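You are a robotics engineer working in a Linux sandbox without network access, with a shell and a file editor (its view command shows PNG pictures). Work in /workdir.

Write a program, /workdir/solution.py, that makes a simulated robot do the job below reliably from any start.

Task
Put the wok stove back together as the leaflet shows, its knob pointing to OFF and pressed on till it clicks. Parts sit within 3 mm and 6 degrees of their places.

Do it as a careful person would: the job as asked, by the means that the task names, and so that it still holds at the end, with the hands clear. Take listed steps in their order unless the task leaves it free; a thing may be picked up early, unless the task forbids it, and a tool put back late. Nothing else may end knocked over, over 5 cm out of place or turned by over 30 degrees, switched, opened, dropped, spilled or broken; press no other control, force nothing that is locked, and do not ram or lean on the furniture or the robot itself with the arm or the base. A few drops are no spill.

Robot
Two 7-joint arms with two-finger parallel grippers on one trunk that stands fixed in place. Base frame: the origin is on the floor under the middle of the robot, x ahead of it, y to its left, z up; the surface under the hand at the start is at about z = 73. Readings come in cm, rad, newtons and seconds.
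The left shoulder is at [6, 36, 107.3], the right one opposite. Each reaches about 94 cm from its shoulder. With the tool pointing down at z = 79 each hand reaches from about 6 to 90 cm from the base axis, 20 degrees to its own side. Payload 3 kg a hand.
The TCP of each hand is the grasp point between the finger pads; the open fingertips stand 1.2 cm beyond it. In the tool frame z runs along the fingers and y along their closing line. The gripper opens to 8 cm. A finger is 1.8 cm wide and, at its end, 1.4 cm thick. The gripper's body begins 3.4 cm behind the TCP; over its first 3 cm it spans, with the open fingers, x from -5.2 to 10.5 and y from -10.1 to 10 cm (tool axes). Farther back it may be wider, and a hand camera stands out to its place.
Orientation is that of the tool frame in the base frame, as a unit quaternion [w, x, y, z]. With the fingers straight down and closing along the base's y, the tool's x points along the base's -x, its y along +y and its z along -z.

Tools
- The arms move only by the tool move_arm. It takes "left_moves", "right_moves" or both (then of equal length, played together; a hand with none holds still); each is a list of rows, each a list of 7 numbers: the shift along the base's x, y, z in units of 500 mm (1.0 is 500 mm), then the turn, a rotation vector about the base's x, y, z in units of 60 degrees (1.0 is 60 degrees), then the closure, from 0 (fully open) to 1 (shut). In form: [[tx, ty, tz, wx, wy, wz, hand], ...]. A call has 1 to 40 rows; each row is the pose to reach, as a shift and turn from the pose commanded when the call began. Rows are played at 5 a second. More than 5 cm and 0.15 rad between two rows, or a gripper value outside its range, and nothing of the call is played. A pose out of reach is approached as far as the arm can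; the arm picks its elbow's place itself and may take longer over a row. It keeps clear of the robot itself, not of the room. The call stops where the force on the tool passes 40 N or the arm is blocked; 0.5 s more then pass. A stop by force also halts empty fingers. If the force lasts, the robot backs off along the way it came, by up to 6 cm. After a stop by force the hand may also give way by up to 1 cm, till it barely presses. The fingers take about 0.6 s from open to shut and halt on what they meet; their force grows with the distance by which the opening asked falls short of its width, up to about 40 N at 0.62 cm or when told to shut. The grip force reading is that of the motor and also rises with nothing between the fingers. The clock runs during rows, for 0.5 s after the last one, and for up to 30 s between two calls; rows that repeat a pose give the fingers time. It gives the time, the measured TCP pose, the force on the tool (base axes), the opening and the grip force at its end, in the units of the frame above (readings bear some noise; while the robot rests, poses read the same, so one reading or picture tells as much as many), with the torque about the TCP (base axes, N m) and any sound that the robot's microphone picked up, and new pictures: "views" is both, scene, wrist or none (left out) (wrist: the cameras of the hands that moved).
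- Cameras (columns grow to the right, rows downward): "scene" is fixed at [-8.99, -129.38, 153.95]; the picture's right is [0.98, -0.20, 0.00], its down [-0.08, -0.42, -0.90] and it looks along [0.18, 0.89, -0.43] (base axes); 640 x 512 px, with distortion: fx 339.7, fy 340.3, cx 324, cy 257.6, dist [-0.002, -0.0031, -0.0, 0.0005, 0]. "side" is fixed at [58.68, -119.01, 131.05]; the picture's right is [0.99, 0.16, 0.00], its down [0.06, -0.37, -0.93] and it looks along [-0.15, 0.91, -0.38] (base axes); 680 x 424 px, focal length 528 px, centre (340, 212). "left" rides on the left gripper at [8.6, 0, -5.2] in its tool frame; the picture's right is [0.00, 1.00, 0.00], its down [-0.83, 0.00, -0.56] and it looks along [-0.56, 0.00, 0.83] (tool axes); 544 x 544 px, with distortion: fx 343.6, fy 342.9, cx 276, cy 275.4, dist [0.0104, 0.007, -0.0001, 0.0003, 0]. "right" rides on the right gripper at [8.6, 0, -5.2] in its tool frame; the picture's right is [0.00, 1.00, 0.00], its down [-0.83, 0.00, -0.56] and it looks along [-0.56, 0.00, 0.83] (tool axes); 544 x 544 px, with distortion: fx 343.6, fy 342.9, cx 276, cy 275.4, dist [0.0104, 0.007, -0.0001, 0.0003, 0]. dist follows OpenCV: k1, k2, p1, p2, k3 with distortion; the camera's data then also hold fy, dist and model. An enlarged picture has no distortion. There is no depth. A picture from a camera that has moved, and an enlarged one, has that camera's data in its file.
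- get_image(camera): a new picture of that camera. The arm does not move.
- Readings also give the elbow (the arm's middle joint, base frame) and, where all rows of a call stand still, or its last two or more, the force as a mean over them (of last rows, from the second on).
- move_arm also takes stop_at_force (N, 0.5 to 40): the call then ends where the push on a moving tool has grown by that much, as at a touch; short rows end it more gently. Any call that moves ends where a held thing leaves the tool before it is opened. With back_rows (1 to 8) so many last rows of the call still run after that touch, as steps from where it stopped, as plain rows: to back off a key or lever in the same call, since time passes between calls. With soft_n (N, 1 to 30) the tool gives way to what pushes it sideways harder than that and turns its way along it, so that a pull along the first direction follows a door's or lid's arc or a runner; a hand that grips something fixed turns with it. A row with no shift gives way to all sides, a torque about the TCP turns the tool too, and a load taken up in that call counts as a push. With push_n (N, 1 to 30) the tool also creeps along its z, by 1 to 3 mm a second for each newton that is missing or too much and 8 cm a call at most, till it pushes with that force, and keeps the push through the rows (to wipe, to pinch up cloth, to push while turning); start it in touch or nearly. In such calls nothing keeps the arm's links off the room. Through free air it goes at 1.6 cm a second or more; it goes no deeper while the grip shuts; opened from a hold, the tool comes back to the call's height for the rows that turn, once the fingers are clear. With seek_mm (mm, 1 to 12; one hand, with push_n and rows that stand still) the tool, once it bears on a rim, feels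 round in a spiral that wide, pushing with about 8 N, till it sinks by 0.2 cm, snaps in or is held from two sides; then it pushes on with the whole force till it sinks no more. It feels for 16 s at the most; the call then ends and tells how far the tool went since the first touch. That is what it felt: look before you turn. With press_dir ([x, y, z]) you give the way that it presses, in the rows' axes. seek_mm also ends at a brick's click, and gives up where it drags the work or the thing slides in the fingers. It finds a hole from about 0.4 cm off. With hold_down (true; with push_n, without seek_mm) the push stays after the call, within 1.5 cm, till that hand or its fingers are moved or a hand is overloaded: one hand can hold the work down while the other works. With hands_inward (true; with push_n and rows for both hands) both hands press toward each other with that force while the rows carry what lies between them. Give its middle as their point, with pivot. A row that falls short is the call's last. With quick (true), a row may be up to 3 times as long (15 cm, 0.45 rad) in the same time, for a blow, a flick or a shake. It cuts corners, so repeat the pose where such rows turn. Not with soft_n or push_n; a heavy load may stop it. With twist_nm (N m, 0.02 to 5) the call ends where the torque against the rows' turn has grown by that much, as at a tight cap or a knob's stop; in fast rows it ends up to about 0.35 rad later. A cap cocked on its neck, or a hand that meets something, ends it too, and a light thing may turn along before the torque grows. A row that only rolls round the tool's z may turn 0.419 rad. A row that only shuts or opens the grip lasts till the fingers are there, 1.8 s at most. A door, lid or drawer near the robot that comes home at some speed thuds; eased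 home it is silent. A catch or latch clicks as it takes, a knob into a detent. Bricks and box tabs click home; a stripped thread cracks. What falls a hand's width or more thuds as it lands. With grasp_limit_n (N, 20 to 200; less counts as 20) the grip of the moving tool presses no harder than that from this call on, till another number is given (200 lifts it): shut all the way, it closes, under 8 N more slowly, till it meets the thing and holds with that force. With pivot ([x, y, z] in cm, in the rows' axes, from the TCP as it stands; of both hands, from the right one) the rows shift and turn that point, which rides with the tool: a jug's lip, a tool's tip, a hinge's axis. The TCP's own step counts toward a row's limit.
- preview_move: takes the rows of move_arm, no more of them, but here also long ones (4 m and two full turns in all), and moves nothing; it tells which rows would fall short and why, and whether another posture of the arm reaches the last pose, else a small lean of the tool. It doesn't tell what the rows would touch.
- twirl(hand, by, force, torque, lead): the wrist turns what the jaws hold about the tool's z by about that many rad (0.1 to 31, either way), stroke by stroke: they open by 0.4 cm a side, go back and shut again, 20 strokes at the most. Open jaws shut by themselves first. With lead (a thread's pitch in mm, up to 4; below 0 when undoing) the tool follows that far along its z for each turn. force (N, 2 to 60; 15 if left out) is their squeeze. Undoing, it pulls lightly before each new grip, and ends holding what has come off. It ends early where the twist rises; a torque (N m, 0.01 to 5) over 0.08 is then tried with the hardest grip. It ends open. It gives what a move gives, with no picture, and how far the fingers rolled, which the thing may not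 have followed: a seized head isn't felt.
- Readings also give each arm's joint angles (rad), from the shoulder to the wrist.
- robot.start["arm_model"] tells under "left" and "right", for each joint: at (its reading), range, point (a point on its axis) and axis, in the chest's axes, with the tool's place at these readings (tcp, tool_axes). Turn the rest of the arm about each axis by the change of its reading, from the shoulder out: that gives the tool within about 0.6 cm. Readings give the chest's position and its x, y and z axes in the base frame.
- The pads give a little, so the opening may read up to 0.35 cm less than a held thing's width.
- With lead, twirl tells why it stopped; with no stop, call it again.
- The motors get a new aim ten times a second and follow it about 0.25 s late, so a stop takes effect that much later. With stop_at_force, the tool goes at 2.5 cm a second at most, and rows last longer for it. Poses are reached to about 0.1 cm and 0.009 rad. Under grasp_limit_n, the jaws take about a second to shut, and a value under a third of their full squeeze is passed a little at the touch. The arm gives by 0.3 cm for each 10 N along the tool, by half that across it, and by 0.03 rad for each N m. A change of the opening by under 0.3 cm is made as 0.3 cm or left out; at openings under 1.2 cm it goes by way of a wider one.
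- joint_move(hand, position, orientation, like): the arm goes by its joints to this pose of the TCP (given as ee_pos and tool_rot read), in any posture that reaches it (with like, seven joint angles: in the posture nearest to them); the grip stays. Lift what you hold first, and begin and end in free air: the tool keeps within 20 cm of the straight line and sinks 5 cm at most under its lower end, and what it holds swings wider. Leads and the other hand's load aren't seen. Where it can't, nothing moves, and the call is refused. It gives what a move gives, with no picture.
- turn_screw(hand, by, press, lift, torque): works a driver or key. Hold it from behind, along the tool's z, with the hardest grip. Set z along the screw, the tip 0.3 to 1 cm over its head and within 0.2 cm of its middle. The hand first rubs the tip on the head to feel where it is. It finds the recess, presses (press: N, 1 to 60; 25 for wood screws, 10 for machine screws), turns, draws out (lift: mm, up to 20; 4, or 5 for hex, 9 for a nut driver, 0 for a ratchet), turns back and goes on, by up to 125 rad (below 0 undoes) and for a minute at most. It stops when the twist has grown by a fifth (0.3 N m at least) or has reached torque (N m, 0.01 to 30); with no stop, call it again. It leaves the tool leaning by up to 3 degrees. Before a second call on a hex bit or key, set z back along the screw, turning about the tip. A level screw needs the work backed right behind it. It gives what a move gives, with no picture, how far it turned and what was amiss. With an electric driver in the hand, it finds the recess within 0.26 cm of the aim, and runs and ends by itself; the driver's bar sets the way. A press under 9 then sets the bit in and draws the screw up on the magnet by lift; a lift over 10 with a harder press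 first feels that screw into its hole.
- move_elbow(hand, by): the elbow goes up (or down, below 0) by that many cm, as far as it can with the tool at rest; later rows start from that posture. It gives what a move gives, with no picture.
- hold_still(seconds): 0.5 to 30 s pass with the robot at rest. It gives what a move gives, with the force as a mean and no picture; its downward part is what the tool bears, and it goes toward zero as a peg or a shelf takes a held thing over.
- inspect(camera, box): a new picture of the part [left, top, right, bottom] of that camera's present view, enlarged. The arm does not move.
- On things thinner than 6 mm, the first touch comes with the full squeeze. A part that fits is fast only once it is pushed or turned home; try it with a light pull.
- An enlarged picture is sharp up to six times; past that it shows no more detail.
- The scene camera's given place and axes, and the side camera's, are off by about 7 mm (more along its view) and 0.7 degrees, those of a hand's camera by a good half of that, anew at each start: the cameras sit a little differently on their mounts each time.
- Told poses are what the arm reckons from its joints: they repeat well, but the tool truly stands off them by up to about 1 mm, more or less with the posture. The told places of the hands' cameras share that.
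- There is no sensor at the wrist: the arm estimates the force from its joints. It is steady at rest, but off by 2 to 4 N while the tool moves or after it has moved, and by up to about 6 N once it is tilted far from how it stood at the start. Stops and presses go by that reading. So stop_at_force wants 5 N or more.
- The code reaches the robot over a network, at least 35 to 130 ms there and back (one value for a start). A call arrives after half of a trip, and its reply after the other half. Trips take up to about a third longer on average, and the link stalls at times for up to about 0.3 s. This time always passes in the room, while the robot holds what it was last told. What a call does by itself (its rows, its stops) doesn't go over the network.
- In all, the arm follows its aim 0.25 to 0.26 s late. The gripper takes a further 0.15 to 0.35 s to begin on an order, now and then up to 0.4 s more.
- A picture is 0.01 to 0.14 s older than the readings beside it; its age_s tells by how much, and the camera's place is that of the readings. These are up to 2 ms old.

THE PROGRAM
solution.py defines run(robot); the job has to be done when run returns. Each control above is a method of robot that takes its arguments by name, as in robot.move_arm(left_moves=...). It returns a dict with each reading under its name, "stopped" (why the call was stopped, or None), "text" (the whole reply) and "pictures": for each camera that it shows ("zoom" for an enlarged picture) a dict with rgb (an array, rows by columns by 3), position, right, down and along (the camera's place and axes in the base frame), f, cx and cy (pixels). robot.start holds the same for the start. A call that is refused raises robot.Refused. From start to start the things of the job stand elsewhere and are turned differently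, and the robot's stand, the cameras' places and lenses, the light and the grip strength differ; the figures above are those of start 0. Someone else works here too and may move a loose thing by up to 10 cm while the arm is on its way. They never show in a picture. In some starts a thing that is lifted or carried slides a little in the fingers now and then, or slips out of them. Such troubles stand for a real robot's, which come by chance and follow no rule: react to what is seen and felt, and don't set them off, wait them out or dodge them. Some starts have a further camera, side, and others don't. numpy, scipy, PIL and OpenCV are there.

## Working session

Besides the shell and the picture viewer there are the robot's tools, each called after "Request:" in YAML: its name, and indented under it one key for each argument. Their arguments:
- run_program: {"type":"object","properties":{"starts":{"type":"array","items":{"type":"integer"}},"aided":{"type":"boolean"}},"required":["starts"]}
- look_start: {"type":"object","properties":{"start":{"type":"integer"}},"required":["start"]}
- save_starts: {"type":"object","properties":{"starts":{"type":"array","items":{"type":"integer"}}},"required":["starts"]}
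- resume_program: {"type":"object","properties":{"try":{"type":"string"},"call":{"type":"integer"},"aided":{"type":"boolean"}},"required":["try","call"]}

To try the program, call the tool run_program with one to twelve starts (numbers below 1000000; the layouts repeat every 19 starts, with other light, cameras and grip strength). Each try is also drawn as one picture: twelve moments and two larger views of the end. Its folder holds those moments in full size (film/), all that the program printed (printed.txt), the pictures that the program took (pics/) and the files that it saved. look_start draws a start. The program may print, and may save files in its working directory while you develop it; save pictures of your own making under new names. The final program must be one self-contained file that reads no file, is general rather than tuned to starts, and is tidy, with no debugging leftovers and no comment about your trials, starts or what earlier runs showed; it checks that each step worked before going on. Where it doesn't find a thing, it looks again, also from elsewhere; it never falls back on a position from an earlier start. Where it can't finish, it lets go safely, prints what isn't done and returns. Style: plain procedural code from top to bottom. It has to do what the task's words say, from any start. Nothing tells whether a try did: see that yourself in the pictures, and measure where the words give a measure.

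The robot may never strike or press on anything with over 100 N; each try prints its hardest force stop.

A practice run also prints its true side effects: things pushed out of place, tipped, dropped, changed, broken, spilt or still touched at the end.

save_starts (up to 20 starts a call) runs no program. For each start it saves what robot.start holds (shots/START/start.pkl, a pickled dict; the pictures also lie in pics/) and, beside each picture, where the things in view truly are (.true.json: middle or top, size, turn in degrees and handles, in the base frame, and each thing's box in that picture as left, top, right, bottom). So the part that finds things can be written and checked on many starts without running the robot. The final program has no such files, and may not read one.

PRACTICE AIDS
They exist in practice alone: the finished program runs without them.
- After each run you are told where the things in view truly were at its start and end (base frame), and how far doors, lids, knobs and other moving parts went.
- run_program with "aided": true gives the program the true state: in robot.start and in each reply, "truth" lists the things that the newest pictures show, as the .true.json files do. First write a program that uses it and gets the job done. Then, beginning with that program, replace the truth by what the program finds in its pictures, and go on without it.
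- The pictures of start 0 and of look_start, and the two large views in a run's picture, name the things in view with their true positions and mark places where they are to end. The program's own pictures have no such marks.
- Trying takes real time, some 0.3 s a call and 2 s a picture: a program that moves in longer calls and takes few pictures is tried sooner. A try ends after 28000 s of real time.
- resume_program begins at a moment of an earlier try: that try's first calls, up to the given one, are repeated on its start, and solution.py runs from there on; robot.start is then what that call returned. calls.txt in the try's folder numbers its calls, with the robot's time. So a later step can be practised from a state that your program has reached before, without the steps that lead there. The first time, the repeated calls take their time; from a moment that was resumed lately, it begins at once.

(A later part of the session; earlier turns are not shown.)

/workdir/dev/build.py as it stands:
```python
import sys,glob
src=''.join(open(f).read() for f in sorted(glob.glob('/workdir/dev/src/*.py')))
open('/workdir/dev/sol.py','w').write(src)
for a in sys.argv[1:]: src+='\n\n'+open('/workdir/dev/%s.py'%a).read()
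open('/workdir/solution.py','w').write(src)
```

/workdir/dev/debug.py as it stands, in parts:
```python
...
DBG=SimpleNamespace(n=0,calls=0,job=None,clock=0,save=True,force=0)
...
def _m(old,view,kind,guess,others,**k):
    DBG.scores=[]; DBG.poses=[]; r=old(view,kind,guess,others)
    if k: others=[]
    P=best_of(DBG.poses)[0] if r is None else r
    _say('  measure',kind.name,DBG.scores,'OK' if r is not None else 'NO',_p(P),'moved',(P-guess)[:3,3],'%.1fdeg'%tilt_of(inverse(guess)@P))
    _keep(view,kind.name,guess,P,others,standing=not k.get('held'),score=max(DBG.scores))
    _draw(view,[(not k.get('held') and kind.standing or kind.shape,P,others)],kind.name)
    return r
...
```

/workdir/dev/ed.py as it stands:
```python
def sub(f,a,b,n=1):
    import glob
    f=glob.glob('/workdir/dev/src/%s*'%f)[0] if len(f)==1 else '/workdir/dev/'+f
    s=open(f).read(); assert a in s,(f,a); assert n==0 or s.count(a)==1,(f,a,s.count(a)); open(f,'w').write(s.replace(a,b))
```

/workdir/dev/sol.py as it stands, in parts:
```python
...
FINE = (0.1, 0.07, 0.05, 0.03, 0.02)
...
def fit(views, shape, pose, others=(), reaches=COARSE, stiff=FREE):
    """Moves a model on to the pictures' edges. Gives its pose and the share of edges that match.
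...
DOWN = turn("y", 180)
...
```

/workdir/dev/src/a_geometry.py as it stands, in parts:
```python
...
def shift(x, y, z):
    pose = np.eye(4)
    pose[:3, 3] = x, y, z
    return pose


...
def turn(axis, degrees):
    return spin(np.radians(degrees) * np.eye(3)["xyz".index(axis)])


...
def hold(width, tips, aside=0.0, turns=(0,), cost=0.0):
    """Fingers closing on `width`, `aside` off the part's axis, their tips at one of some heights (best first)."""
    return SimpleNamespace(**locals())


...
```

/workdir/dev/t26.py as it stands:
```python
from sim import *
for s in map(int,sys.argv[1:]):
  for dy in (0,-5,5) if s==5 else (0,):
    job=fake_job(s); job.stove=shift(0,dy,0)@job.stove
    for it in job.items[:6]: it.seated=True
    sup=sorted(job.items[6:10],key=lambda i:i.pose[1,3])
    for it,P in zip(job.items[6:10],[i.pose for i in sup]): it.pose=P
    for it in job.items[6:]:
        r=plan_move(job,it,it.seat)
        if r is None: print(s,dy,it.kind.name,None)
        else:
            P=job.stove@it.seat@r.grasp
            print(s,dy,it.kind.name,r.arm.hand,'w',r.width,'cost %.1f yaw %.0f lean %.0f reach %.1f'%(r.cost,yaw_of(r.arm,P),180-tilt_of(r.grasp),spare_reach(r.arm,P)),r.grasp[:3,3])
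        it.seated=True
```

```bash
cd /workdir/dev && PYTHONPATH=. python3 - <<'E'
from ed import sub
sub('a','''def hold(width, tips, aside=0.0, turns=(0,), cost=0.0):
    """Fingers closing on `width`, `aside` off the part's axis, their tips at one of some heights (best first)."""''','''def hold(width, tips, at=(0, 0), turns=(0,), cost=0.0):
    """Fingers closing on `width` round a point of the part's plan, their tips at one of some heights (best first)."""''')
sub('a','hold(width, tips, side) for','hold(width, tips, (0, side)) for')
sub('a','''               [hold(1.0, (5.8, 6.5, 7.2), turns=(0, 180)), hold(5.6, (5.7,), 1.2, (90,), 4), hold(5.6, (5.7,), -1.2, (-90,), 4)],''','''               [hold(1.0, (5.8, 6.5, 7.2), turns=(0, 180)), hold(1.0, (6.0, 6.5), (-2, 0), (0, 180), 3),
                hold(5.6, (5.7,), (-1.2, 0), (90, -90), 6)],''')
sub('f','(0, -10, 10, -20, 20, -30, 30, -40)','range(-50, 51, 10)')
sub('f','''(2 if abs(way.aside) > 3 else 1)
                pose = shift(0, way.aside, tips + reach_down) @ turn("y", -lean) @ DOWN
                ways += [SimpleNamespace(cost=cost, pose=turn("z", degrees) @ pose, width=way.width) for degrees in way.turns]''','''(2 if way.at[1] else 1)
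                poses = [shift(*way.at, tips + reach_down) @ turn("z", degrees) @ turn("y", -lean) @ DOWN for degrees in way.turns]
                ways += [SimpleNamespace(cost=cost, pose=pose, width=way.width) for pose in poses]''')
E
python3 build.py debug; OMP_NUM_THREADS=1 python3 t26.py 5 13 1
```

```text
5 0 wok support left w 1.0 cost 11.3 yaw -45 lean 30 reach 1.3 [-2.    0.    7.99]
5 0 wok support left w 1.0 cost 9.4 yaw -135 lean 40 reach 1.2 [0.  0.  7.3]
5 0 wok support left w 1.0 cost 0.9 yaw -135 lean 0 reach 3.5 [0. 0. 7.]
5 0 wok support left w 1.0 cost 3.2 yaw -45 lean 0 reach 9.9 [0. 0. 7.]
5 0 gas knob right w 3.8 cost 1.2 yaw 180 lean 0 reach 9.0 [0.  0.  1.9]
5 -5 wok support right w 1.0 cost 13.2 yaw 135 lean 50 reach 1.4 [0.   0.   7.96]
5 -5 wok support None
5 -5 wok support left w 1.0 cost 4.9 yaw -135 lean 20 reach 1.8 [0.   0.   7.24]
5 -5 wok support left w 1.0 cost 3.2 yaw -45 lean 0 reach 7.9 [0. 0. 7.]
5 -5 gas knob right w 3.8 cost 6.0 yaw 160 lean 40 reach 18.0 [0.  0.  2.2]
5 5 wok support left w 1.0 cost 8.9 yaw -45 lean 30 reach 1.5 [0.   0.   8.69]
5 5 wok support left w 1.0 cost 5.7 yaw -135 lean 30 reach 2.2 [0.   0.   7.29]
5 5 wok support left w 1.0 cost 0.9 yaw -135 lean 0 reach 6.0 [0. 0. 7.]
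5 5 wok support left w 1.0 cost 3.2 yaw -45 lean 0 reach 11.6 [0. 0. 7.]
5 5 gas knob right w 3.8 cost 1.2 yaw 180 lean 0 reach 6.1 [0.  0.  1.9]
13 0 wok support left w 1.0 cost 3.2 yaw -45 lean 20 reach 3.7 [0.   0.   7.24]
13 0 wok support left w 1.0 cost 0.9 yaw 45 lean 0 reach 2.5 [0. 0. 7.]
13 0 wok support left w 1.0 cost 0.9 yaw -135 lean 0 reach 10.3 [0. 0. 7.]
13 0 wok support left w 1.0 cost 3.5 yaw -45 lean 0 reach 16.3 [0. 0. 7.]
13 0 gas knob right w 3.8 cost 1.5 yaw 180 lean 0 reach 10.1 [0.  0.  1.9]
1 0 wok support left w 1.0 cost 5.3 yaw -45 lean 20 reach 1.6 [0.   0.   7.24]
1 0 wok support left w 1.0 cost 2.2 yaw 45 lean 10 reach 2.6 [0.   0.   7.14]
1 0 wok support left w 1.0 cost 0.9 yaw -135 lean 0 reach 7.7 [0. 0. 7.]
1 0 wok support left w 1.0 cost 3.2 yaw -45 lean 0 reach 14.6 [0. 0. 7.]
1 0 gas knob right w 3.8 cost 1.4 yaw -0 lean 0 reach 13.1 [ 0.  -0.   1.9]
```

```bash
cd /workdir
python3 dev/build.py debug; python3 -c "import ast;ast.parse(open('solution.py').read())"
```

```text
(no output)
```

Request:
run_program:
  starts: [70,71,72,73,74,75,76,77,78,79,81,82]

```text
start 70: the program crashed; ended at 139 s after 86 calls; force stops 0; side effects: st pan is still touched; picture: runs/028_start70/film.png
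truly, at the start (base frame, cm): drip pan middle [88.1, 38.6, 75.0], turned 3.0 degrees; burner base middle [82.8, -12.5, 76.5], turned -90.0 degrees; flame ring middle [82.8, -25.5, 74.9], turned -90.0 degrees; ring cap middle [68.8, -32.5, 74.8], turned -12.0 degrees; burner crown middle [73.6, -13.5, 75.5], turned 17.0 degrees; centre cap middle [53.7, 7.1, 74.0], turned -59.0 degrees; wok support middle [63.6, 44.0, 78.8], turned 0.0 degrees; wok support middle [63.6, 38.5, 78.8], turned 0.0 degrees; wok support middle [63.6, 33.0, 78.8], turned 0.0 degrees; wok support middle [63.6, 27.5, 78.8], turned 0.0 degrees; gas knob middle [63.2, -22.0, 75.4], turned 68.0 degrees; wok stove middle [72.9, 8.0, 78.6], turned -90.0 degrees; blue draining board middle [72.3, 8.0, 74.5], turned -90.0 degrees
truly, at the end (base frame, cm): drip pan middle [73.7, 8.2, 85.5], turned -8.0 degrees; burner base middle [82.8, -12.5, 76.5], turned -90.0 degrees; flame ring middle [82.8, -25.5, 74.9], turned -90.0 degrees; ring cap middle [68.8, -32.5, 74.8], turned -12.0 degrees; burner crown middle [73.6, -13.5, 75.5], turned 17.0 degrees; centre cap middle [53.7, 7.1, 74.0], turned -59.0 degrees; wok support middle [63.6, 44.0, 78.8], turned 0.0 degrees; wok support middle [63.6, 38.5, 78.8], turned 0.0 degrees; wok support middle [63.6, 33.0, 78.8], turned 0.0 degrees; wok support middle [63.6, 27.5, 78.8], turned 0.0 degrees; gas knob middle [63.2, -22.0, 75.4], turned 68.0 degrees; wok stove middle [72.9, 8.0, 78.6], turned -90.0 degrees; blue draining board middle [72.3, 8.0, 74.5], turned -90.0 degrees; stove leaflet middle [99.6, -24.7, 86.3], turned -89.0 degrees; green tray middle [47.3, -68.5, 74.5], turned -90.0 degrees
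Traceback (most recent call last):
  File "solution.py", line 1176, in <lambda>
    globals()[name]=lambda *a,**k: f(old,*a,**k)
                                   ~^^^^^^^^^^^^
  File "solution.py", line 1190, in _
    def _(old,robot): t=time.process_time(); old(_Robot(robot)); _say('cpu',round(time.process_time()-t))
                                             ~~~^^^^^^^^^^^^^^^
  File "solution.py", line 1147, in run
    install(job, item)
    ~~~~~~~^^^^^^^^^^^
  File "solution.py", line 1121, in install
    put_down(job, arm, item, item.seat)
    ~~~~~~~~^^^^^^^^^^^^^^^^^^^^^^^^^^^
  File "solution.py", line 1099, in put_down
    goal = hover(job, arm, item, seat)
  File "solution.py", line 1058, in hover
    measure_load(job, arm, item)
    ~~~~~~~~~~~~^^^^^^^^^^^^^^^^
  File "solution.py", line 1020, in measure_load
    pose = measure_held(look(arm, thing(item.kind.shape, guess, 1.8)), item.kind, guess, arm.tool)
  File "solution.py", line 1176, in <lambda>
    globals()[name]=lambda *a,**k: f(old,*a,**k)
                                   ~^^^^^^^^^^^^
  File "solution.py", line 1208, in <lambda>
    _wrap('measure_held')(lambda *a: _m(*a,held=True))
                                     ~~^^^^^^^^^^^^^^
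  File "solution.py", line 1204, in _m
    _keep(view,kind.name,guess,P,others,standing=not k.get('held'),score=max(DBG.scores))
                                                                         ~~~^^^^^^^^^^^^
ValueError: max() iterable argument is empty

start 71: the program crashed; ended at 135 s after 82 calls; force stops 0; side effects: st pan is still touched; picture: runs/028_start71/film.png
truly, at the start (base frame, cm): drip pan middle [76.8, 33.9, 75.0], turned -122.0 degrees; burner base middle [77.8, -22.5, 76.5], turned -90.0 degrees; flame ring middle [77.8, -35.5, 74.9], turned -90.0 degrees; ring cap middle [63.8, -35.5, 74.9], turned -90.0 degrees; burner crown middle [66.3, -22.5, 75.5], turned -90.0 degrees; centre cap middle [49.0, -6.6, 74.0], turned -88.0 degrees; wok support middle [58.6, 34.0, 78.8], turned 0.0 degrees; wok support middle [58.6, 28.5, 78.8], turned 0.0 degrees; wok support middle [58.6, 23.0, 78.8], turned 0.0 degrees; wok support middle [58.6, 17.5, 78.8], turned 0.0 degrees; gas knob middle [46.6, -28.6, 74.2], turned 144.0 degrees; wok stove middle [67.9, -2.0, 78.6], turned -90.0 degrees; blue draining board middle [67.3, -2.0, 74.5], turned -90.0 degrees; stove leaflet middle [94.3, -32.0, 86.3], turned -90.0 degrees
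truly, at the end (base frame, cm): drip pan middle [69.0, -2.0, 85.6], turned -123.0 degrees; burner base middle [77.8, -22.5, 76.5], turned -90.0 degrees; flame ring middle [77.8, -35.5, 74.9], turned -90.0 degrees; ring cap middle [63.8, -35.5, 74.9], turned -90.0 degrees; burner crown middle [66.3, -22.5, 75.5], turned -90.0 degrees; centre cap middle [49.0, -6.6, 74.0], turned -88.0 degrees; wok support middle [58.6, 34.0, 78.8], turned 0.0 degrees; wok support middle [58.6, 28.5, 78.8], turned 0.0 degrees; wok support middle [58.6, 23.0, 78.8], turned 0.0 degrees; wok support middle [58.6, 17.5, 78.8], turned 0.0 degrees; gas knob middle [46.6, -28.6, 74.2], turned 144.0 degrees; wok stove middle [67.9, -2.0, 78.6], turned -90.0 degrees; blue draining board middle [67.3, -2.0, 74.5], turned -90.0 degrees
Traceback (most recent call last):
  File "solution.py", line 1176, in <lambda>
    globals()[name]=lambda *a,**k: f(old,*a,**k)
                                   ~^^^^^^^^^^^^
  File "solution.py", line 1190, in _
    def _(old,robot): t=time.process_time(); old(_Robot(robot)); _say('cpu',round(time.process_time()-t))
                                             ~~~^^^^^^^^^^^^^^^
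  File "solution.py", line 1147, in run
    install(job, item)
    ~~~~~~~^^^^^^^^^^^
  File "solution.py", line 1121, in install
    put_down(job, arm, item, item.seat)
    ~~~~~~~~^^^^^^^^^^^^^^^^^^^^^^^^^^^
  File "solution.py", line 1099, in put_down
    goal = hover(job, arm, item, seat)
  File "solution.py", line 1058, in hover
    measure_load(job, arm, item)
    ~~~~~~~~~~~~^^^^^^^^^^^^^^^^
  File "solution.py", line 1020, in measure_load
    pose = measure_held(look(arm, thing(item.kind.shape, guess, 1.8)), item.kind, guess, arm.tool)
  File "solution.py", line 1176, in <lambda>
    globals()[name]=lambda *a,**k: f(old,*a,**k)
                                   ~^^^^^^^^^^^^
  File "solution.py", line 1208, in <lambda>
    _wrap('measure_held')(lambda *a: _m(*a,held=True))
                                     ~~^^^^^^^^^^^^^^
  File "solution.py", line 1204, in _m
    _keep(view,kind.name,guess,P,others,standing=not k.get('held'),score=max(DBG.scores))
                                                                         ~~~^^^^^^^^^^^^
ValueError: max() iterable argument is empty

start 72: the program crashed; ended at 145 s after 83 calls; force stops 0; side effects: st pan is still touched; picture: runs/028_start72/film.png
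truly, at the start (base frame, cm): drip pan middle [85.2, 23.5, 74.9], turned -159.0 degrees; burner base middle [77.8, -22.5, 76.5], turned -90.0 degrees; flame ring middle [76.3, -37.4, 74.9], turned 149.0 degrees; ring cap middle [60.2, -43.2, 74.6], turned -26.0 degrees; burner crown middle [68.1, -20.7, 75.5], turned -179.0 degrees; centre cap middle [48.8, 6.8, 74.0], turned 43.0 degrees; wok support middle [58.6, 34.0, 78.8], turned 0.0 degrees; wok support middle [58.6, 28.5, 78.8], turned 0.0 degrees; wok support middle [58.6, 23.0, 78.8], turned 0.0 degrees; wok support middle [58.6, 17.5, 78.8], turned 0.0 degrees; gas knob middle [54.3, -26.6, 75.4], turned -81.0 degrees; wok stove middle [67.9, -2.0, 78.6], turned -90.0 degrees; blue draining board middle [67.3, -2.0, 74.5], turned -90.0 degrees
truly, at the end (base frame, cm): drip pan middle [68.9, -1.5, 85.1], turned -154.0 degrees; burner base middle [77.8, -22.5, 76.5], turned -90.0 degrees; flame ring middle [76.3, -37.4, 74.9], turned 150.0 degrees; ring cap middle [60.2, -43.2, 74.6], turned -26.0 degrees; burner crown middle [68.1, -20.7, 75.5], turned -179.0 degrees; centre cap middle [48.8, 6.8, 74.0], turned 43.0 degrees; wok support middle [58.6, 34.0, 78.8], turned 0.0 degrees; wok support middle [58.6, 28.5, 78.8], turned 0.0 degrees; wok support middle [58.6, 23.0, 78.8], turned 0.0 degrees; wok support middle [58.6, 17.5, 78.8], turned 0.0 degrees; gas knob middle [54.3, -26.6, 75.4], turned -81.0 degrees; wok stove middle [67.9, -2.0, 78.6], turned -90.0 degrees; blue draining board middle [67.3, -2.0, 74.5], turned -90.0 degrees; stove leaflet middle [94.3, -32.0, 86.3], turned -90.0 degrees
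Traceback (most recent call last):
  File "solution.py", line 1176, in <lambda>
    globals()[name]=lambda *a,**k: f(old,*a,**k)
                                   ~^^^^^^^^^^^^
  File "solution.py", line 1190, in _
    def _(old,robot): t=time.process_time(); old(_Robot(robot)); _say('cpu',round(time.process_time()-t))
                                             ~~~^^^^^^^^^^^^^^^
  File "solution.py", line 1147, in run
    install(job, item)
    ~~~~~~~^^^^^^^^^^^
  File "solution.py", line 1121, in install
    put_down(job, arm, item, item.seat)
    ~~~~~~~~^^^^^^^^^^^^^^^^^^^^^^^^^^^
  File "solution.py", line 1099, in put_down
    goal = hover(job, arm, item, seat)
  File "solution.py", line 1058, in hover
    measure_load(job, arm, item)
    ~~~~~~~~~~~~^^^^^^^^^^^^^^^^
  File "solution.py", line 1020, in measure_load
    pose = measure_held(look(arm, thing(item.kind.shape, guess, 1.8)), item.kind, guess, arm.tool)
  File "solution.py", line 1176, in <lambda>
    globals()[name]=lambda *a,**k: f(old,*a,**k)
                                   ~^^^^^^^^^^^^
  File "solution.py", line 1208, in <lambda>
    _wrap('measure_held')(lambda *a: _m(*a,held=True))
                                     ~~^^^^^^^^^^^^^^
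  File "solution.py", line 1204, in _m
    _keep(view,kind.name,guess,P,others,standing=not k.get('held'),score=max(DBG.scores))
                                                                         ~~~^^^^^^^^^^^^
ValueError: max() iterable argument is empty

start 73: the program crashed; ended at 134 s after 81 calls; force stops 0; side effects: st pan is still touched; picture: runs/028_start73/film.png
truly, at the start (base frame, cm): drip pan middle [81.2, 24.0, 75.0], turned 47.0 degrees; burner base middle [77.8, -22.5, 76.5], turned -90.0 degrees; flame ring middle [77.0, -40.8, 74.9], turned 79.0 degrees; ring cap middle [61.3, -43.3, 74.6], turned 21.0 degrees; burner crown middle [66.3, -22.5, 75.5], turned -90.0 degrees; centre cap middle [49.2, -25.0, 74.4], turned 92.0 degrees; wok support middle [58.6, 34.0, 78.8], turned 0.0 degrees; wok support middle [58.6, 28.5, 78.8], turned 0.0 degrees; wok support middle [58.6, 23.0, 78.8], turned 0.0 degrees; wok support middle [58.6, 17.5, 78.8], turned 0.0 degrees; gas knob middle [57.0, -31.0, 75.4], turned 60.0 degrees; wok stove middle [67.9, -2.0, 78.6], turned -90.0 degrees; blue draining board middle [67.3, -2.0, 74.5], turned -90.0 degrees
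truly, at the end (base frame, cm): drip pan middle [69.0, -2.0, 85.6], turned 46.0 degrees; burner base middle [77.8, -22.5, 76.5], turned -90.0 degrees; flame ring middle [77.0, -40.8, 74.9], turned 79.0 degrees; ring cap middle [61.3, -43.3, 74.6], turned 21.0 degrees; burner crown middle [66.3, -22.5, 75.5], turned -90.0 degrees; centre cap middle [49.2, -25.0, 74.4], turned 92.0 degrees; wok support middle [58.6, 34.0, 78.8], turned 0.0 degrees; wok support middle [58.6, 28.5, 78.8], turned 0.0 degrees; wok support middle [58.6, 23.0, 78.8], turned 0.0 degrees; wok support middle [58.6, 17.5, 78.8], turned 0.0 degrees; gas knob middle [57.0, -31.0, 75.4], turned 60.0 degrees; wok stove middle [67.9, -2.0, 78.6], turned -90.0 degrees; blue draining board middle [67.3, -2.0, 74.5], turned -90.0 degrees
Traceback (most recent call last):
  File "solution.py", line 1176, in <lambda>
    globals()[name]=lambda *a,**k: f(old,*a,**k)
                                   ~^^^^^^^^^^^^
  File "solution.py", line 1190, in _
    def _(old,robot): t=time.process_time(); old(_Robot(robot)); _say('cpu',round(time.process_time()-t))
                                             ~~~^^^^^^^^^^^^^^^
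  File "solution.py", line 1147, in run
    install(job, item)
    ~~~~~~~^^^^^^^^^^^
  File "solution.py", line 1121, in install
    put_down(job, arm, item, item.seat)
    ~~~~~~~~^^^^^^^^^^^^^^^^^^^^^^^^^^^
  File "solution.py", line 1099, in put_down
    goal = hover(job, arm, item, seat)
  File "solution.py", line 1058, in hover
    measure_load(job, arm, item)
    ~~~~~~~~~~~~^^^^^^^^^^^^^^^^
  File "solution.py", line 1020, in measure_load
    pose = measure_held(look(arm, thing(item.kind.shape, guess, 1.8)), item.kind, guess, arm.tool)
  File "solution.py", line 1176, in <lambda>
    globals()[name]=lambda *a,**k: f(old,*a,**k)
                                   ~^^^^^^^^^^^^
  File "solution.py", line 1208, in <lambda>
    _wrap('measure_held')(lambda *a: _m(*a,held=True))
                                     ~~^^^^^^^^^^^^^^
  File "solution.py", line 1204, in _m
    _keep(view,kind.name,guess,P,others,standing=not k.get('held'),score=max(DBG.scores))
                                                                         ~~~^^^^^^^^^^^^
ValueError: max() iterable argument is empty

start 74: the program crashed; ended at 138 s after 81 calls; force stops 0; side effects: st pan is still touched; picture: runs/028_start74/film.png
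truly, at the start (base frame, cm): drip pan middle [78.0, 34.6, 75.0], turned -22.0 degrees; burner base middle [77.8, -17.5, 76.5], turned -90.0 degrees; flame ring middle [77.8, -30.5, 74.9], turned -90.0 degrees; ring cap middle [63.8, -30.5, 74.9], turned -90.0 degrees; burner crown middle [67.8, -14.9, 75.5], turned 151.0 degrees; centre cap middle [53.8, -18.7, 75.0], turned -47.0 degrees; wok support middle [58.6, 39.0, 78.8], turned 0.0 degrees; wok support middle [58.6, 33.5, 78.8], turned 0.0 degrees; wok support middle [58.6, 28.0, 78.8], turned 0.0 degrees; wok support middle [58.6, 22.5, 78.8], turned 0.0 degrees; gas knob middle [54.0, -33.6, 75.4], turned 27.0 degrees; wok stove middle [67.9, 3.0, 78.6], turned -90.0 degrees; stove leaflet middle [94.3, -27.0, 86.3], turned -90.0 degrees; blue draining board middle [67.3, 3.0, 74.5], turned -90.0 degrees
truly, at the end (base frame, cm): drip pan middle [69.5, 3.0, 85.6], turned -19.0 degrees; burner base middle [77.8, -17.5, 76.5], turned -90.0 degrees; flame ring middle [77.8, -30.5, 74.9], turned -90.0 degrees; ring cap middle [63.8, -30.5, 74.9], turned -90.0 degrees; burner crown middle [67.8, -14.9, 75.5], turned 151.0 degrees; centre cap middle [53.8, -18.7, 75.0], turned -47.0 degrees; wok support middle [58.6, 39.0, 78.8], turned 0.0 degrees; wok support middle [58.6, 33.5, 78.8], turned 0.0 degrees; wok support middle [58.6, 28.0, 78.8], turned 0.0 degrees; wok support middle [58.6, 22.5, 78.8], turned 0.0 degrees; gas knob middle [54.0, -33.6, 75.4], turned 27.0 degrees; wok stove middle [67.9, 3.0, 78.6], turned -90.0 degrees; blue draining board middle [67.3, 3.0, 74.5], turned -90.0 degrees
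Traceback (most recent call last):
  File "solution.py", line 1176, in <lambda>
    globals()[name]=lambda *a,**k: f(old,*a,**k)
                                   ~^^^^^^^^^^^^
  File "solution.py", line 1190, in _
    def _(old,robot): t=time.process_time(); old(_Robot(robot)); _say('cpu',round(time.process_time()-t))
                                             ~~~^^^^^^^^^^^^^^^
  File "solution.py", line 1147, in run
    install(job, item)
    ~~~~~~~^^^^^^^^^^^
  File "solution.py", line 1121, in install
    put_down(job, arm, item, item.seat)
    ~~~~~~~~^^^^^^^^^^^^^^^^^^^^^^^^^^^
  File "solution.py", line 1099, in put_down
    goal = hover(job, arm, item, seat)
  File "solution.py", line 1058, in hover
    measure_load(job, arm, item)
    ~~~~~~~~~~~~^^^^^^^^^^^^^^^^
  File "solution.py", line 1020, in measure_load
    pose = measure_held(look(arm, thing(item.kind.shape, guess, 1.8)), item.kind, guess, arm.tool)
  File "solution.py", line 1176, in <lambda>
    globals()[name]=lambda *a,**k: f(old,*a,**k)
                                   ~^^^^^^^^^^^^
  File "solution.py", line 1208, in <lambda>
    _wrap('measure_held')(lambda *a: _m(*a,held=True))
                                     ~~^^^^^^^^^^^^^^
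  File "solution.py", line 1204, in _m
    _keep(view,kind.name,guess,P,others,standing=not k.get('held'),score=max(DBG.scores))
                                                                         ~~~^^^^^^^^^^^^
ValueError: max() iterable argument is empty

start 75: the program crashed; ended at 137 s after 78 calls; force stops 0; side effects: st pan is still touched; picture: runs/028_start75/film.png
truly, at the start (base frame, cm): drip pan middle [77.6, 35.3, 75.0], turned -50.0 degrees; burner base middle [77.8, -22.5, 76.5], turned -90.0 degrees; flame ring middle [76.4, -42.7, 74.8], turned 175.0 degrees; ring cap middle [63.8, -35.5, 74.9], turned -90.0 degrees; burner crown middle [66.3, -22.5, 75.5], turned -90.0 degrees; centre cap middle [53.3, -21.8, 75.0], turned -11.0 degrees; wok support middle [58.6, 34.0, 78.8], turned 0.0 degrees; wok support middle [58.6, 28.5, 78.8], turned 0.0 degrees; wok support middle [58.6, 23.0, 78.8], turned 0.0 degrees; wok support middle [58.6, 17.5, 78.8], turned 0.0 degrees; gas knob middle [48.2, -32.0, 74.2], turned 165.0 degrees; wok stove middle [67.9, -2.0, 78.6], turned -90.0 degrees; blue draining board middle [67.3, -2.0, 74.5], turned -90.0 degrees
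truly, at the end (base frame, cm): drip pan middle [68.5, -1.8, 85.0], turned -56.0 degrees; burner base middle [77.8, -22.5, 76.5], turned -90.0 degrees; flame ring middle [76.4, -42.7, 74.8], turned 175.0 degrees; ring cap middle [63.8, -35.5, 74.9], turned -90.0 degrees; burner crown middle [66.3, -22.5, 75.5], turned -90.0 degrees; centre cap middle [53.3, -21.8, 75.0], turned -11.0 degrees; wok support middle [58.6, 34.0, 78.8], turned 0.0 degrees; wok support middle [58.6, 28.5, 78.8], turned 0.0 degrees; wok support middle [58.6, 23.0, 78.8], turned 0.0 degrees; wok support middle [58.6, 17.5, 78.8], turned 0.0 degrees; gas knob middle [48.2, -32.0, 74.2], turned 165.0 degrees; wok stove middle [67.9, -2.0, 78.6], turned -90.0 degrees; blue draining board middle [67.3, -2.0, 74.5], turned -90.0 degrees
Traceback (most recent call last):
  File "solution.py", line 1176, in <lambda>
    globals()[name]=lambda *a,**k: f(old,*a,**k)
                                   ~^^^^^^^^^^^^
  File "solution.py", line 1190, in _
    def _(old,robot): t=time.process_time(); old(_Robot(robot)); _say('cpu',round(time.process_time()-t))
                                             ~~~^^^^^^^^^^^^^^^
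  File "solution.py", line 1147, in run
    install(job, item)
    ~~~~~~~^^^^^^^^^^^
  File "solution.py", line 1121, in install
    put_down(job, arm, item, item.seat)
    ~~~~~~~~^^^^^^^^^^^^^^^^^^^^^^^^^^^
  File "solution.py", line 1099, in put_down
    goal = hover(job, arm, item, seat)
  File "solution.py", line 1058, in hover
    measure_load(job, arm, item)
    ~~~~~~~~~~~~^^^^^^^^^^^^^^^^
  File "solution.py", line 1020, in measure_load
    pose = measure_held(look(arm, thing(item.kind.shape, guess, 1.8)), item.kind, guess, arm.tool)
  File "solution.py", line 1176, in <lambda>
    globals()[name]=lambda *a,**k: f(old,*a,**k)
                                   ~^^^^^^^^^^^^
  File "solution.py", line 1208, in <lambda>
    _wrap('measure_held')(lambda *a: _m(*a,held=True))
                                     ~~^^^^^^^^^^^^^^
  File "solution.py", line 1204, in _m
    _keep(view,kind.name,guess,P,others,standing=not k.get('held'),score=max(DBG.scores))
                                                                         ~~~^^^^^^^^^^^^
ValueError: max() iterable argument is empty

start 76: the program crashed; ended at 138 s after 81 calls; force stops 0; side effects: st pan is still touched; picture: runs/028_start76/film.png
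truly, at the start (base frame, cm): drip pan middle [78.1, 34.7, 75.0], turned -81.0 degrees; burner base middle [77.8, -22.5, 76.5], turned -90.0 degrees; flame ring middle [77.8, -35.5, 74.9], turned -90.0 degrees; ring cap middle [63.8, -35.5, 74.9], turned -90.0 degrees; burner crown middle [67.7, -23.9, 75.5], turned -13.0 degrees; centre cap middle [49.0, -16.9, 74.0], turned 98.0 degrees; wok support middle [58.6, 34.0, 78.8], turned 0.0 degrees; wok support middle [58.6, 28.5, 78.8], turned 0.0 degrees; wok support middle [58.6, 23.0, 78.8], turned 0.0 degrees; wok support middle [58.6, 17.5, 78.8], turned 0.0 degrees; gas knob middle [46.9, -31.5, 74.2], turned 93.0 degrees; wok stove middle [67.9, -2.0, 78.6], turned -90.0 degrees
truly, at the end (base frame, cm): drip pan middle [69.6, -1.8, 85.6], turned -77.0 degrees; burner base middle [77.8, -22.5, 76.5], turned -90.0 degrees; flame ring middle [77.8, -35.5, 74.9], turned -90.0 degrees; ring cap middle [63.8, -35.5, 74.9], turned -90.0 degrees; burner crown middle [67.7, -23.9, 75.5], turned -13.0 degrees; centre cap middle [49.0, -16.9, 74.0], turned 98.0 degrees; wok support middle [58.6, 34.0, 78.8], turned 0.0 degrees; wok support middle [58.6, 28.5, 78.8], turned 0.0 degrees; wok support middle [58.6, 23.0, 78.8], turned 0.0 degrees; wok support middle [58.6, 17.5, 78.8], turned 0.0 degrees; gas knob middle [46.9, -31.5, 74.2], turned 93.0 degrees; wok stove middle [67.9, -2.0, 78.6], turned -90.0 degrees; blue draining board middle [67.3, -2.0, 74.5], turned -90.0 degrees
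Traceback (most recent call last):
  File "solution.py", line 1176, in <lambda>
    globals()[name]=lambda *a,**k: f(old,*a,**k)
                                   ~^^^^^^^^^^^^
  File "solution.py", line 1190, in _
    def _(old,robot): t=time.process_time(); old(_Robot(robot)); _say('cpu',round(time.process_time()-t))
                                             ~~~^^^^^^^^^^^^^^^
  File "solution.py", line 1147, in run
    install(job, item)
    ~~~~~~~^^^^^^^^^^^
  File "solution.py", line 1121, in install
    put_down(job, arm, item, item.seat)
    ~~~~~~~~^^^^^^^^^^^^^^^^^^^^^^^^^^^
  File "solution.py", line 1099, in put_down
    goal = hover(job, arm, item, seat)
  File "solution.py", line 1058, in hover
    measure_load(job, arm, item)
    ~~~~~~~~~~~~^^^^^^^^^^^^^^^^
  File "solution.py", line 1020, in measure_load
    pose = measure_held(look(arm, thing(item.kind.shape, guess, 1.8)), item.kind, guess, arm.tool)
  File "solution.py", line 1176, in <lambda>
    globals()[name]=lambda *a,**k: f(old,*a,**k)
                                   ~^^^^^^^^^^^^
  File "solution.py", line 1208, in <lambda>
    _wrap('measure_held')(lambda *a: _m(*a,held=True))
                                     ~~^^^^^^^^^^^^^^
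  File "solution.py", line 1204, in _m
    _keep(view,kind.name,guess,P,others,standing=not k.get('held'),score=max(DBG.scores))
                                                                         ~~~^^^^^^^^^^^^
ValueError: max() iterable argument is empty

start 77: the program crashed; ended at 142 s after 82 calls; force stops 0; side effects: st pan is still touched; picture: runs/028_start77/film.png
truly, at the start (base frame, cm): drip pan middle [79.8, 38.3, 75.0], turned -118.0 degrees; burner base middle [82.8, -17.5, 76.5], turned -90.0 degrees; flame ring middle [82.8, -30.5, 74.9], turned -90.0 degrees; ring cap middle [68.8, -30.5, 74.9], turned -90.0 degrees; burner crown middle [71.3, -17.5, 75.5], turned -90.0 degrees; centre cap middle [52.3, 2.2, 73.8], turned 167.0 degrees; wok support middle [63.6, 39.0, 78.8], turned 0.0 degrees; wok support middle [63.6, 33.5, 78.8], turned 0.0 degrees; wok support middle [63.6, 28.0, 78.8], turned 0.0 degrees; wok support middle [63.6, 22.5, 78.8], turned 0.0 degrees; gas knob middle [59.2, -33.0, 75.4], turned 15.0 degrees; wok stove middle [72.9, 3.0, 78.6], turned -90.0 degrees; blue draining board middle [72.3, 3.0, 74.5], turned -90.0 degrees
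truly, at the end (base frame, cm): drip pan middle [73.5, 3.1, 85.6], turned -122.0 degrees; burner base middle [82.8, -17.5, 76.5], turned -90.0 degrees; flame ring middle [82.8, -30.5, 74.9], turned -90.0 degrees; ring cap middle [68.8, -30.5, 74.9], turned -90.0 degrees; burner crown middle [71.3, -17.5, 75.5], turned -90.0 degrees; centre cap middle [52.3, 2.2, 73.8], turned 167.0 degrees; wok support middle [63.6, 39.0, 78.8], turned 0.0 degrees; wok support middle [63.6, 33.5, 78.8], turned 0.0 degrees; wok support middle [63.6, 28.0, 78.8], turned 0.0 degrees; wok support middle [63.6, 22.5, 78.8], turned 0.0 degrees; gas knob middle [59.2, -33.0, 75.4], turned 15.0 degrees; wok stove middle [72.9, 3.0, 78.6], turned -90.0 degrees; blue draining board middle [72.3, 3.0, 74.5], turned -90.0 degrees
Traceback (most recent call last):
  File "solution.py", line 1176, in <lambda>
    globals()[name]=lambda *a,**k: f(old,*a,**k)
                                   ~^^^^^^^^^^^^
  File "solution.py", line 1190, in _
    def _(old,robot): t=time.process_time(); old(_Robot(robot)); _say('cpu',round(time.process_time()-t))
                                             ~~~^^^^^^^^^^^^^^^
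  File "solution.py", line 1147, in run
    install(job, item)
    ~~~~~~~^^^^^^^^^^^
  File "solution.py", line 1121, in install
    put_down(job, arm, item, item.seat)
    ~~~~~~~~^^^^^^^^^^^^^^^^^^^^^^^^^^^
  File "solution.py", line 1099, in put_down
    goal = hover(job, arm, item, seat)
  File "solution.py", line 1058, in hover
    measure_load(job, arm, item)
    ~~~~~~~~~~~~^^^^^^^^^^^^^^^^
  File "solution.py", line 1020, in measure_load
    pose = measure_held(look(arm, thing(item.kind.shape, guess, 1.8)), item.kind, guess, arm.tool)
  File "solution.py", line 1176, in <lambda>
    globals()[name]=lambda *a,**k: f(old,*a,**k)
                                   ~^^^^^^^^^^^^
  File "solution.py", line 1208, in <lambda>
    _wrap('measure_held')(lambda *a: _m(*a,held=True))
                                     ~~^^^^^^^^^^^^^^
  File "solution.py", line 1204, in _m
    _keep(view,kind.name,guess,P,others,standing=not k.get('held'),score=max(DBG.scores))
                                                                         ~~~^^^^^^^^^^^^
ValueError: max() iterable argument is empty

start 78: the program crashed; ended at 138 s after 84 calls; force stops 0; side effects: st pan is still touched; picture: runs/028_start78/film.png
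truly, at the start (base frame, cm): drip pan middle [72.4, 22.4, 75.0], turned 85.0 degrees; burner base middle [77.8, -22.5, 76.5], turned -90.0 degrees; flame ring middle [77.8, -35.5, 74.9], turned -90.0 degrees; ring cap middle [62.6, -39.6, 74.9], turned -85.0 degrees; burner crown middle [66.3, -22.5, 75.5], turned -90.0 degrees; centre cap middle [48.9, -21.0, 74.0], turned -147.0 degrees; wok support middle [58.6, 34.0, 78.8], turned 0.0 degrees; wok support middle [58.6, 28.5, 78.8], turned 0.0 degrees; wok support middle [58.6, 23.0, 78.8], turned 0.0 degrees; wok support middle [58.6, 17.5, 78.8], turned 0.0 degrees; gas knob middle [48.2, -31.4, 74.2], turned 57.0 degrees; wok stove middle [67.9, -2.0, 78.6], turned -90.0 degrees; blue draining board middle [67.3, -2.0, 74.5], turned -90.0 degrees
truly, at the end (base frame, cm): drip pan middle [69.2, -2.1, 85.5], turned 86.0 degrees; burner base middle [77.8, -22.5, 76.5], turned -90.0 degrees; flame ring middle [77.8, -35.5, 74.9], turned -90.0 degrees; ring cap middle [62.6, -39.6, 74.9], turned -85.0 degrees; burner crown middle [66.3, -22.5, 75.5], turned -90.0 degrees; centre cap middle [48.9, -21.0, 74.0], turned -147.0 degrees; wok support middle [58.6, 34.0, 78.8], turned 0.0 degrees; wok support middle [58.6, 28.5, 78.8], turned 0.0 degrees; wok support middle [58.6, 23.0, 78.8], turned 0.0 degrees; wok support middle [58.6, 17.5, 78.8], turned 0.0 degrees; gas knob middle [48.2, -31.4, 74.2], turned 57.0 degrees; wok stove middle [67.9, -2.0, 78.6], turned -90.0 degrees; blue draining board middle [67.3, -2.0, 74.5], turned -90.0 degrees; stove leaflet middle [94.3, -32.0, 86.3], turned -90.0 degrees
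Traceback (most recent call last):
  File "solution.py", line 1176, in <lambda>
    globals()[name]=lambda *a,**k: f(old,*a,**k)
                                   ~^^^^^^^^^^^^
  File "solution.py", line 1190, in _
    def _(old,robot): t=time.process_time(); old(_Robot(robot)); _say('cpu',round(time.process_time()-t))
                                             ~~~^^^^^^^^^^^^^^^
  File "solution.py", line 1147, in run
    install(job, item)
    ~~~~~~~^^^^^^^^^^^
  File "solution.py", line 1121, in install
    put_down(job, arm, item, item.seat)
    ~~~~~~~~^^^^^^^^^^^^^^^^^^^^^^^^^^^
  File "solution.py", line 1099, in put_down
    goal = hover(job, arm, item, seat)
  File "solution.py", line 1058, in hover
    measure_load(job, arm, item)
    ~~~~~~~~~~~~^^^^^^^^^^^^^^^^
  File "solution.py", line 1020, in measure_load
    pose = measure_held(look(arm, thing(item.kind.shape, guess, 1.8)), item.kind, guess, arm.tool)
  File "solution.py", line 1176, in <lambda>
    globals()[name]=lambda *a,**k: f(old,*a,**k)
                                   ~^^^^^^^^^^^^
  File "solution.py", line 1208, in <lambda>
    _wrap('measure_held')(lambda *a: _m(*a,held=True))
                                     ~~^^^^^^^^^^^^^^
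  File "solution.py", line 1204, in _m
    _keep(view,kind.name,guess,P,others,standing=not k.get('held'),score=max(DBG.scores))
                                                                         ~~~^^^^^^^^^^^^
ValueError: max() iterable argument is empty

start 79: the program crashed; ended at 138 s after 85 calls; force stops 0; side effects: st pan is still touched; picture: runs/028_start79/film.png
truly, at the start (base frame, cm): drip pan middle [82.8, 24.6, 75.0], turned -32.0 degrees; burner base middle [77.8, -22.5, 76.5], turned -90.0 degrees; flame ring middle [75.2, -37.0, 74.9], turned -26.0 degrees; ring cap middle [59.8, -43.4, 74.5], turned -19.0 degrees; burner crown middle [67.5, -21.7, 75.5], turned 74.0 degrees; centre cap middle [48.9, -8.7, 74.0], turned 120.0 degrees; wok support middle [58.6, 34.0, 78.8], turned 0.0 degrees; wok support middle [58.6, 28.5, 78.8], turned 0.0 degrees; wok support middle [58.6, 23.0, 78.8], turned 0.0 degrees; wok support middle [58.6, 17.5, 78.8], turned 0.0 degrees; gas knob middle [53.3, -29.0, 75.4], turned 5.0 degrees; wok stove middle [67.9, -2.0, 78.6], turned -90.0 degrees; blue draining board middle [67.3, -2.0, 74.5], turned -90.0 degrees
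truly, at the end (base frame, cm): drip pan middle [69.3, -2.0, 85.6], turned -30.0 degrees; burner base middle [77.8, -22.5, 76.5], turned -90.0 degrees; flame ring middle [75.2, -37.0, 74.9], turned -26.0 degrees; ring cap middle [59.8, -43.4, 74.5], turned -19.0 degrees; burner crown middle [67.5, -21.7, 75.5], turned 74.0 degrees; centre cap middle [48.9, -8.7, 74.0], turned 120.0 degrees; wok support middle [58.6, 34.0, 78.8], turned 0.0 degrees; wok support middle [58.6, 28.5, 78.8], turned 0.0 degrees; wok support middle [58.6, 23.0, 78.8], turned 0.0 degrees; wok support middle [58.6, 17.5, 78.8], turned 0.0 degrees; gas knob middle [53.3, -29.0, 75.4], turned 5.0 degrees; wok stove middle [67.9, -2.0, 78.6], turned -90.0 degrees; blue draining board middle [67.3, -2.0, 74.5], turned -90.0 degrees
Traceback (most recent call last):
  File "solution.py", line 1176, in <lambda>
    globals()[name]=lambda *a,**k: f(old,*a,**k)
                                   ~^^^^^^^^^^^^
  File "solution.py", line 1190, in _
    def _(old,robot): t=time.process_time(); old(_Robot(robot)); _say('cpu',round(time.process_time()-t))
                                             ~~~^^^^^^^^^^^^^^^
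  File "solution.py", line 1147, in run
    install(job, item)
    ~~~~~~~^^^^^^^^^^^
  File "solution.py", line 1121, in install
    put_down(job, arm, item, item.seat)
    ~~~~~~~~^^^^^^^^^^^^^^^^^^^^^^^^^^^
  File "solution.py", line 1099, in put_down
    goal = hover(job, arm, item, seat)
  File "solution.py", line 1058, in hover
    measure_load(job, arm, item)
    ~~~~~~~~~~~~^^^^^^^^^^^^^^^^
  File "solution.py", line 1020, in measure_load
    pose = measure_held(look(arm, thing(item.kind.shape, guess, 1.8)), item.kind, guess, arm.tool)
  File "solution.py", line 1176, in <lambda>
    globals()[name]=lambda *a,**k: f(old,*a,**k)
                                   ~^^^^^^^^^^^^
  File "solution.py", line 1208, in <lambda>
    _wrap('measure_held')(lambda *a: _m(*a,held=True))
                                     ~~^^^^^^^^^^^^^^
  File "solution.py", line 1204, in _m
    _keep(view,kind.name,guess,P,others,standing=not k.get('held'),score=max(DBG.scores))
                                                                         ~~~^^^^^^^^^^^^
ValueError: max() iterable argument is empty

start 81: the program crashed; ended at 156 s after 85 calls; force stops 0; side effects: st pan is still touched; picture: runs/028_start81/film.png
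truly, at the start (base frame, cm): drip pan middle [82.8, 34.3, 75.0], turned -15.0 degrees; burner base middle [87.8, -17.5, 76.5], turned -90.0 degrees; flame ring middle [87.8, -30.5, 74.9], turned -90.0 degrees; ring cap middle [71.7, -38.0, 74.6], turned -89.0 degrees; burner crown middle [78.4, -14.8, 75.5], turned 88.0 degrees; centre cap middle [58.9, 5.4, 74.0], turned -60.0 degrees; wok support middle [68.6, 39.0, 78.8], turned 0.0 degrees; wok support middle [68.6, 33.5, 78.8], turned 0.0 degrees; wok support middle [68.6, 28.0, 78.8], turned 0.0 degrees; wok support middle [68.6, 22.5, 78.8], turned 0.0 degrees; gas knob middle [62.4, -25.2, 75.4], turned 91.0 degrees; wok stove middle [77.9, 3.0, 78.6], turned -90.0 degrees; blue draining board middle [77.3, 3.0, 74.5], turned -90.0 degrees
truly, at the end (base frame, cm): drip pan middle [79.1, 3.8, 85.5], turned 20.0 degrees; burner base middle [87.8, -17.5, 76.5], turned -90.0 degrees; flame ring middle [87.8, -30.5, 74.9], turned -90.0 degrees; ring cap middle [71.7, -38.0, 74.6], turned -89.0 degrees; burner crown middle [78.4, -14.8, 75.5], turned 88.0 degrees; centre cap middle [58.9, 5.4, 74.0], turned -60.0 degrees; wok support middle [68.6, 39.0, 78.8], turned 0.0 degrees; wok support middle [68.6, 33.5, 78.8], turned 0.0 degrees; wok support middle [68.6, 28.0, 78.8], turned 0.0 degrees; wok support middle [68.6, 22.5, 78.8], turned 0.0 degrees; gas knob middle [62.4, -25.2, 75.4], turned 91.0 degrees; wok stove middle [77.9, 3.0, 78.6], turned -90.0 degrees; blue draining board middle [77.3, 3.0, 74.5], turned -90.0 degrees
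Traceback (most recent call last):
  File "solution.py", line 1176, in <lambda>
    globals()[name]=lambda *a,**k: f(old,*a,**k)
                                   ~^^^^^^^^^^^^
  File "solution.py", line 1190, in _
    def _(old,robot): t=time.process_time(); old(_Robot(robot)); _say('cpu',round(time.process_time()-t))
                                             ~~~^^^^^^^^^^^^^^^
  File "solution.py", line 1147, in run
    install(job, item)
    ~~~~~~~^^^^^^^^^^^
  File "solution.py", line 1121, in install
    put_down(job, arm, item, item.seat)
    ~~~~~~~~^^^^^^^^^^^^^^^^^^^^^^^^^^^
  File "solution.py", line 1099, in put_down
    goal = hover(job, arm, item, seat)
  File "solution.py", line 1058, in hover
    measure_load(job, arm, item)
    ~~~~~~~~~~~~^^^^^^^^^^^^^^^^
  File "solution.py", line 1020, in measure_load
    pose = measure_held(look(arm, thing(item.kind.shape, guess, 1.8)), item.kind, guess, arm.tool)
  File "solution.py", line 1176, in <lambda>
    globals()[name]=lambda *a,**k: f(old,*a,**k)
                                   ~^^^^^^^^^^^^
  File "solution.py", line 1208, in <lambda>
    _wrap('measure_held')(lambda *a: _m(*a,held=True))
                                     ~~^^^^^^^^^^^^^^
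  File "solution.py", line 1204, in _m
    _keep(view,kind.name,guess,P,others,standing=not k.get('held'),score=max(DBG.scores))
                                                                         ~~~^^^^^^^^^^^^
ValueError: max() iterable argument is empty

start 82: the program crashed; ended at 141 s after 82 calls; force stops 0; side effects: st pan is still touched; picture: runs/028_start82/film.png
truly, at the start (base frame, cm): drip pan middle [86.8, 32.9, 75.0], turned 107.0 degrees; burner base middle [82.8, -17.5, 76.5], turned -90.0 degrees; flame ring middle [82.8, -30.5, 74.9], turned -90.0 degrees; ring cap middle [68.8, -30.5, 74.9], turned -90.0 degrees; burner crown middle [73.4, -15.3, 75.5], turned 25.0 degrees; centre cap middle [51.5, -17.3, 73.8], turned -69.0 degrees; wok support middle [63.6, 39.0, 78.8], turned 0.0 degrees; wok support middle [63.6, 33.5, 78.8], turned 0.0 degrees; wok support middle [63.6, 28.0, 78.8], turned 0.0 degrees; wok support middle [63.6, 22.5, 78.8], turned 0.0 degrees; gas knob middle [53.4, -26.4, 74.8], turned 58.0 degrees; wok stove middle [72.9, 3.0, 78.6], turned -90.0 degrees
truly, at the end (base frame, cm): drip pan middle [73.7, 3.1, 85.6], turned 75.0 degrees; burner base middle [82.8, -17.5, 76.5], turned -90.0 degrees; flame ring middle [82.8, -30.5, 74.9], turned -90.0 degrees; ring cap middle [68.8, -30.5, 74.9], turned -90.0 degrees; burner crown middle [73.4, -15.3, 75.5], turned 25.0 degrees; centre cap middle [51.5, -17.3, 73.8], turned -69.0 degrees; wok support middle [63.6, 39.0, 78.8], turned 0.0 degrees; wok support middle [63.6, 33.5, 78.8], turned 0.0 degrees; wok support middle [63.6, 28.0, 78.8], turned 0.0 degrees; wok support middle [63.6, 22.5, 78.8], turned 0.0 degrees; gas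 knob middle [53.4, -26.4, 74.8], turned 58.0 degrees; wok stove middle [72.9, 3.0, 78.6], turned -90.0 degrees; blue draining board middle [72.3, 3.0, 74.5], turned -90.0 degrees
Traceback (most recent call last):
  File "solution.py", line 1176, in <lambda>
    globals()[name]=lambda *a,**k: f(old,*a,**k)
                                   ~^^^^^^^^^^^^
  File "solution.py", line 1190, in _
    def _(old,robot): t=time.process_time(); old(_Robot(robot)); _say('cpu',round(time.process_time()-t))
                                             ~~~^^^^^^^^^^^^^^^
  File "solution.py", line 1147, in run
    install(job, item)
    ~~~~~~~^^^^^^^^^^^
  File "solution.py", line 1121, in install
    put_down(job, arm, item, item.seat)
    ~~~~~~~~^^^^^^^^^^^^^^^^^^^^^^^^^^^
  File "solution.py", line 1099, in put_down
    goal = hover(job, arm, item, seat)
  File "solution.py", line 1058, in hover
    measure_load(job, arm, item)
    ~~~~~~~~~~~~^^^^^^^^^^^^^^^^
  File "solution.py", line 1020, in measure_load
    pose = measure_held(look(arm, thing(item.kind.shape, guess, 1.8)), item.kind, guess, arm.tool)
  File "solution.py", line 1176, in <lambda>
    globals()[name]=lambda *a,**k: f(old,*a,**k)
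                                   ~^^^^^^^^^^^^
  File "solution.py", line 1208, in <lambda>
    _wrap('measure_held')(lambda *a: _m(*a,held=True))
                                     ~~^^^^^^^^^^^^^^
  File "solution.py", line 1204, in _m
    _keep(view,kind.name,guess,P,others,standing=not k.get('held'),score=max(DBG.scores))
                                                                         ~~~^^^^^^^^^^^^
ValueError: max() iterable argument is empty
```

```bash
cd /workdir/dev
PYTHONPATH=. python3 - <<'E'
from ed import sub
sub('debug.py','''    if k: others=[]
''','''    if k: others=[]
    if not DBG.poses:
        Q=guess if r is None else r; DBG.poses=[(Q,0)]; DBG.scores=[round(fit([view],kind.shape,Q,others,FINE[3:])[1],2)]
''')
E
python3 build.py debug
```

```text
(no output)
```

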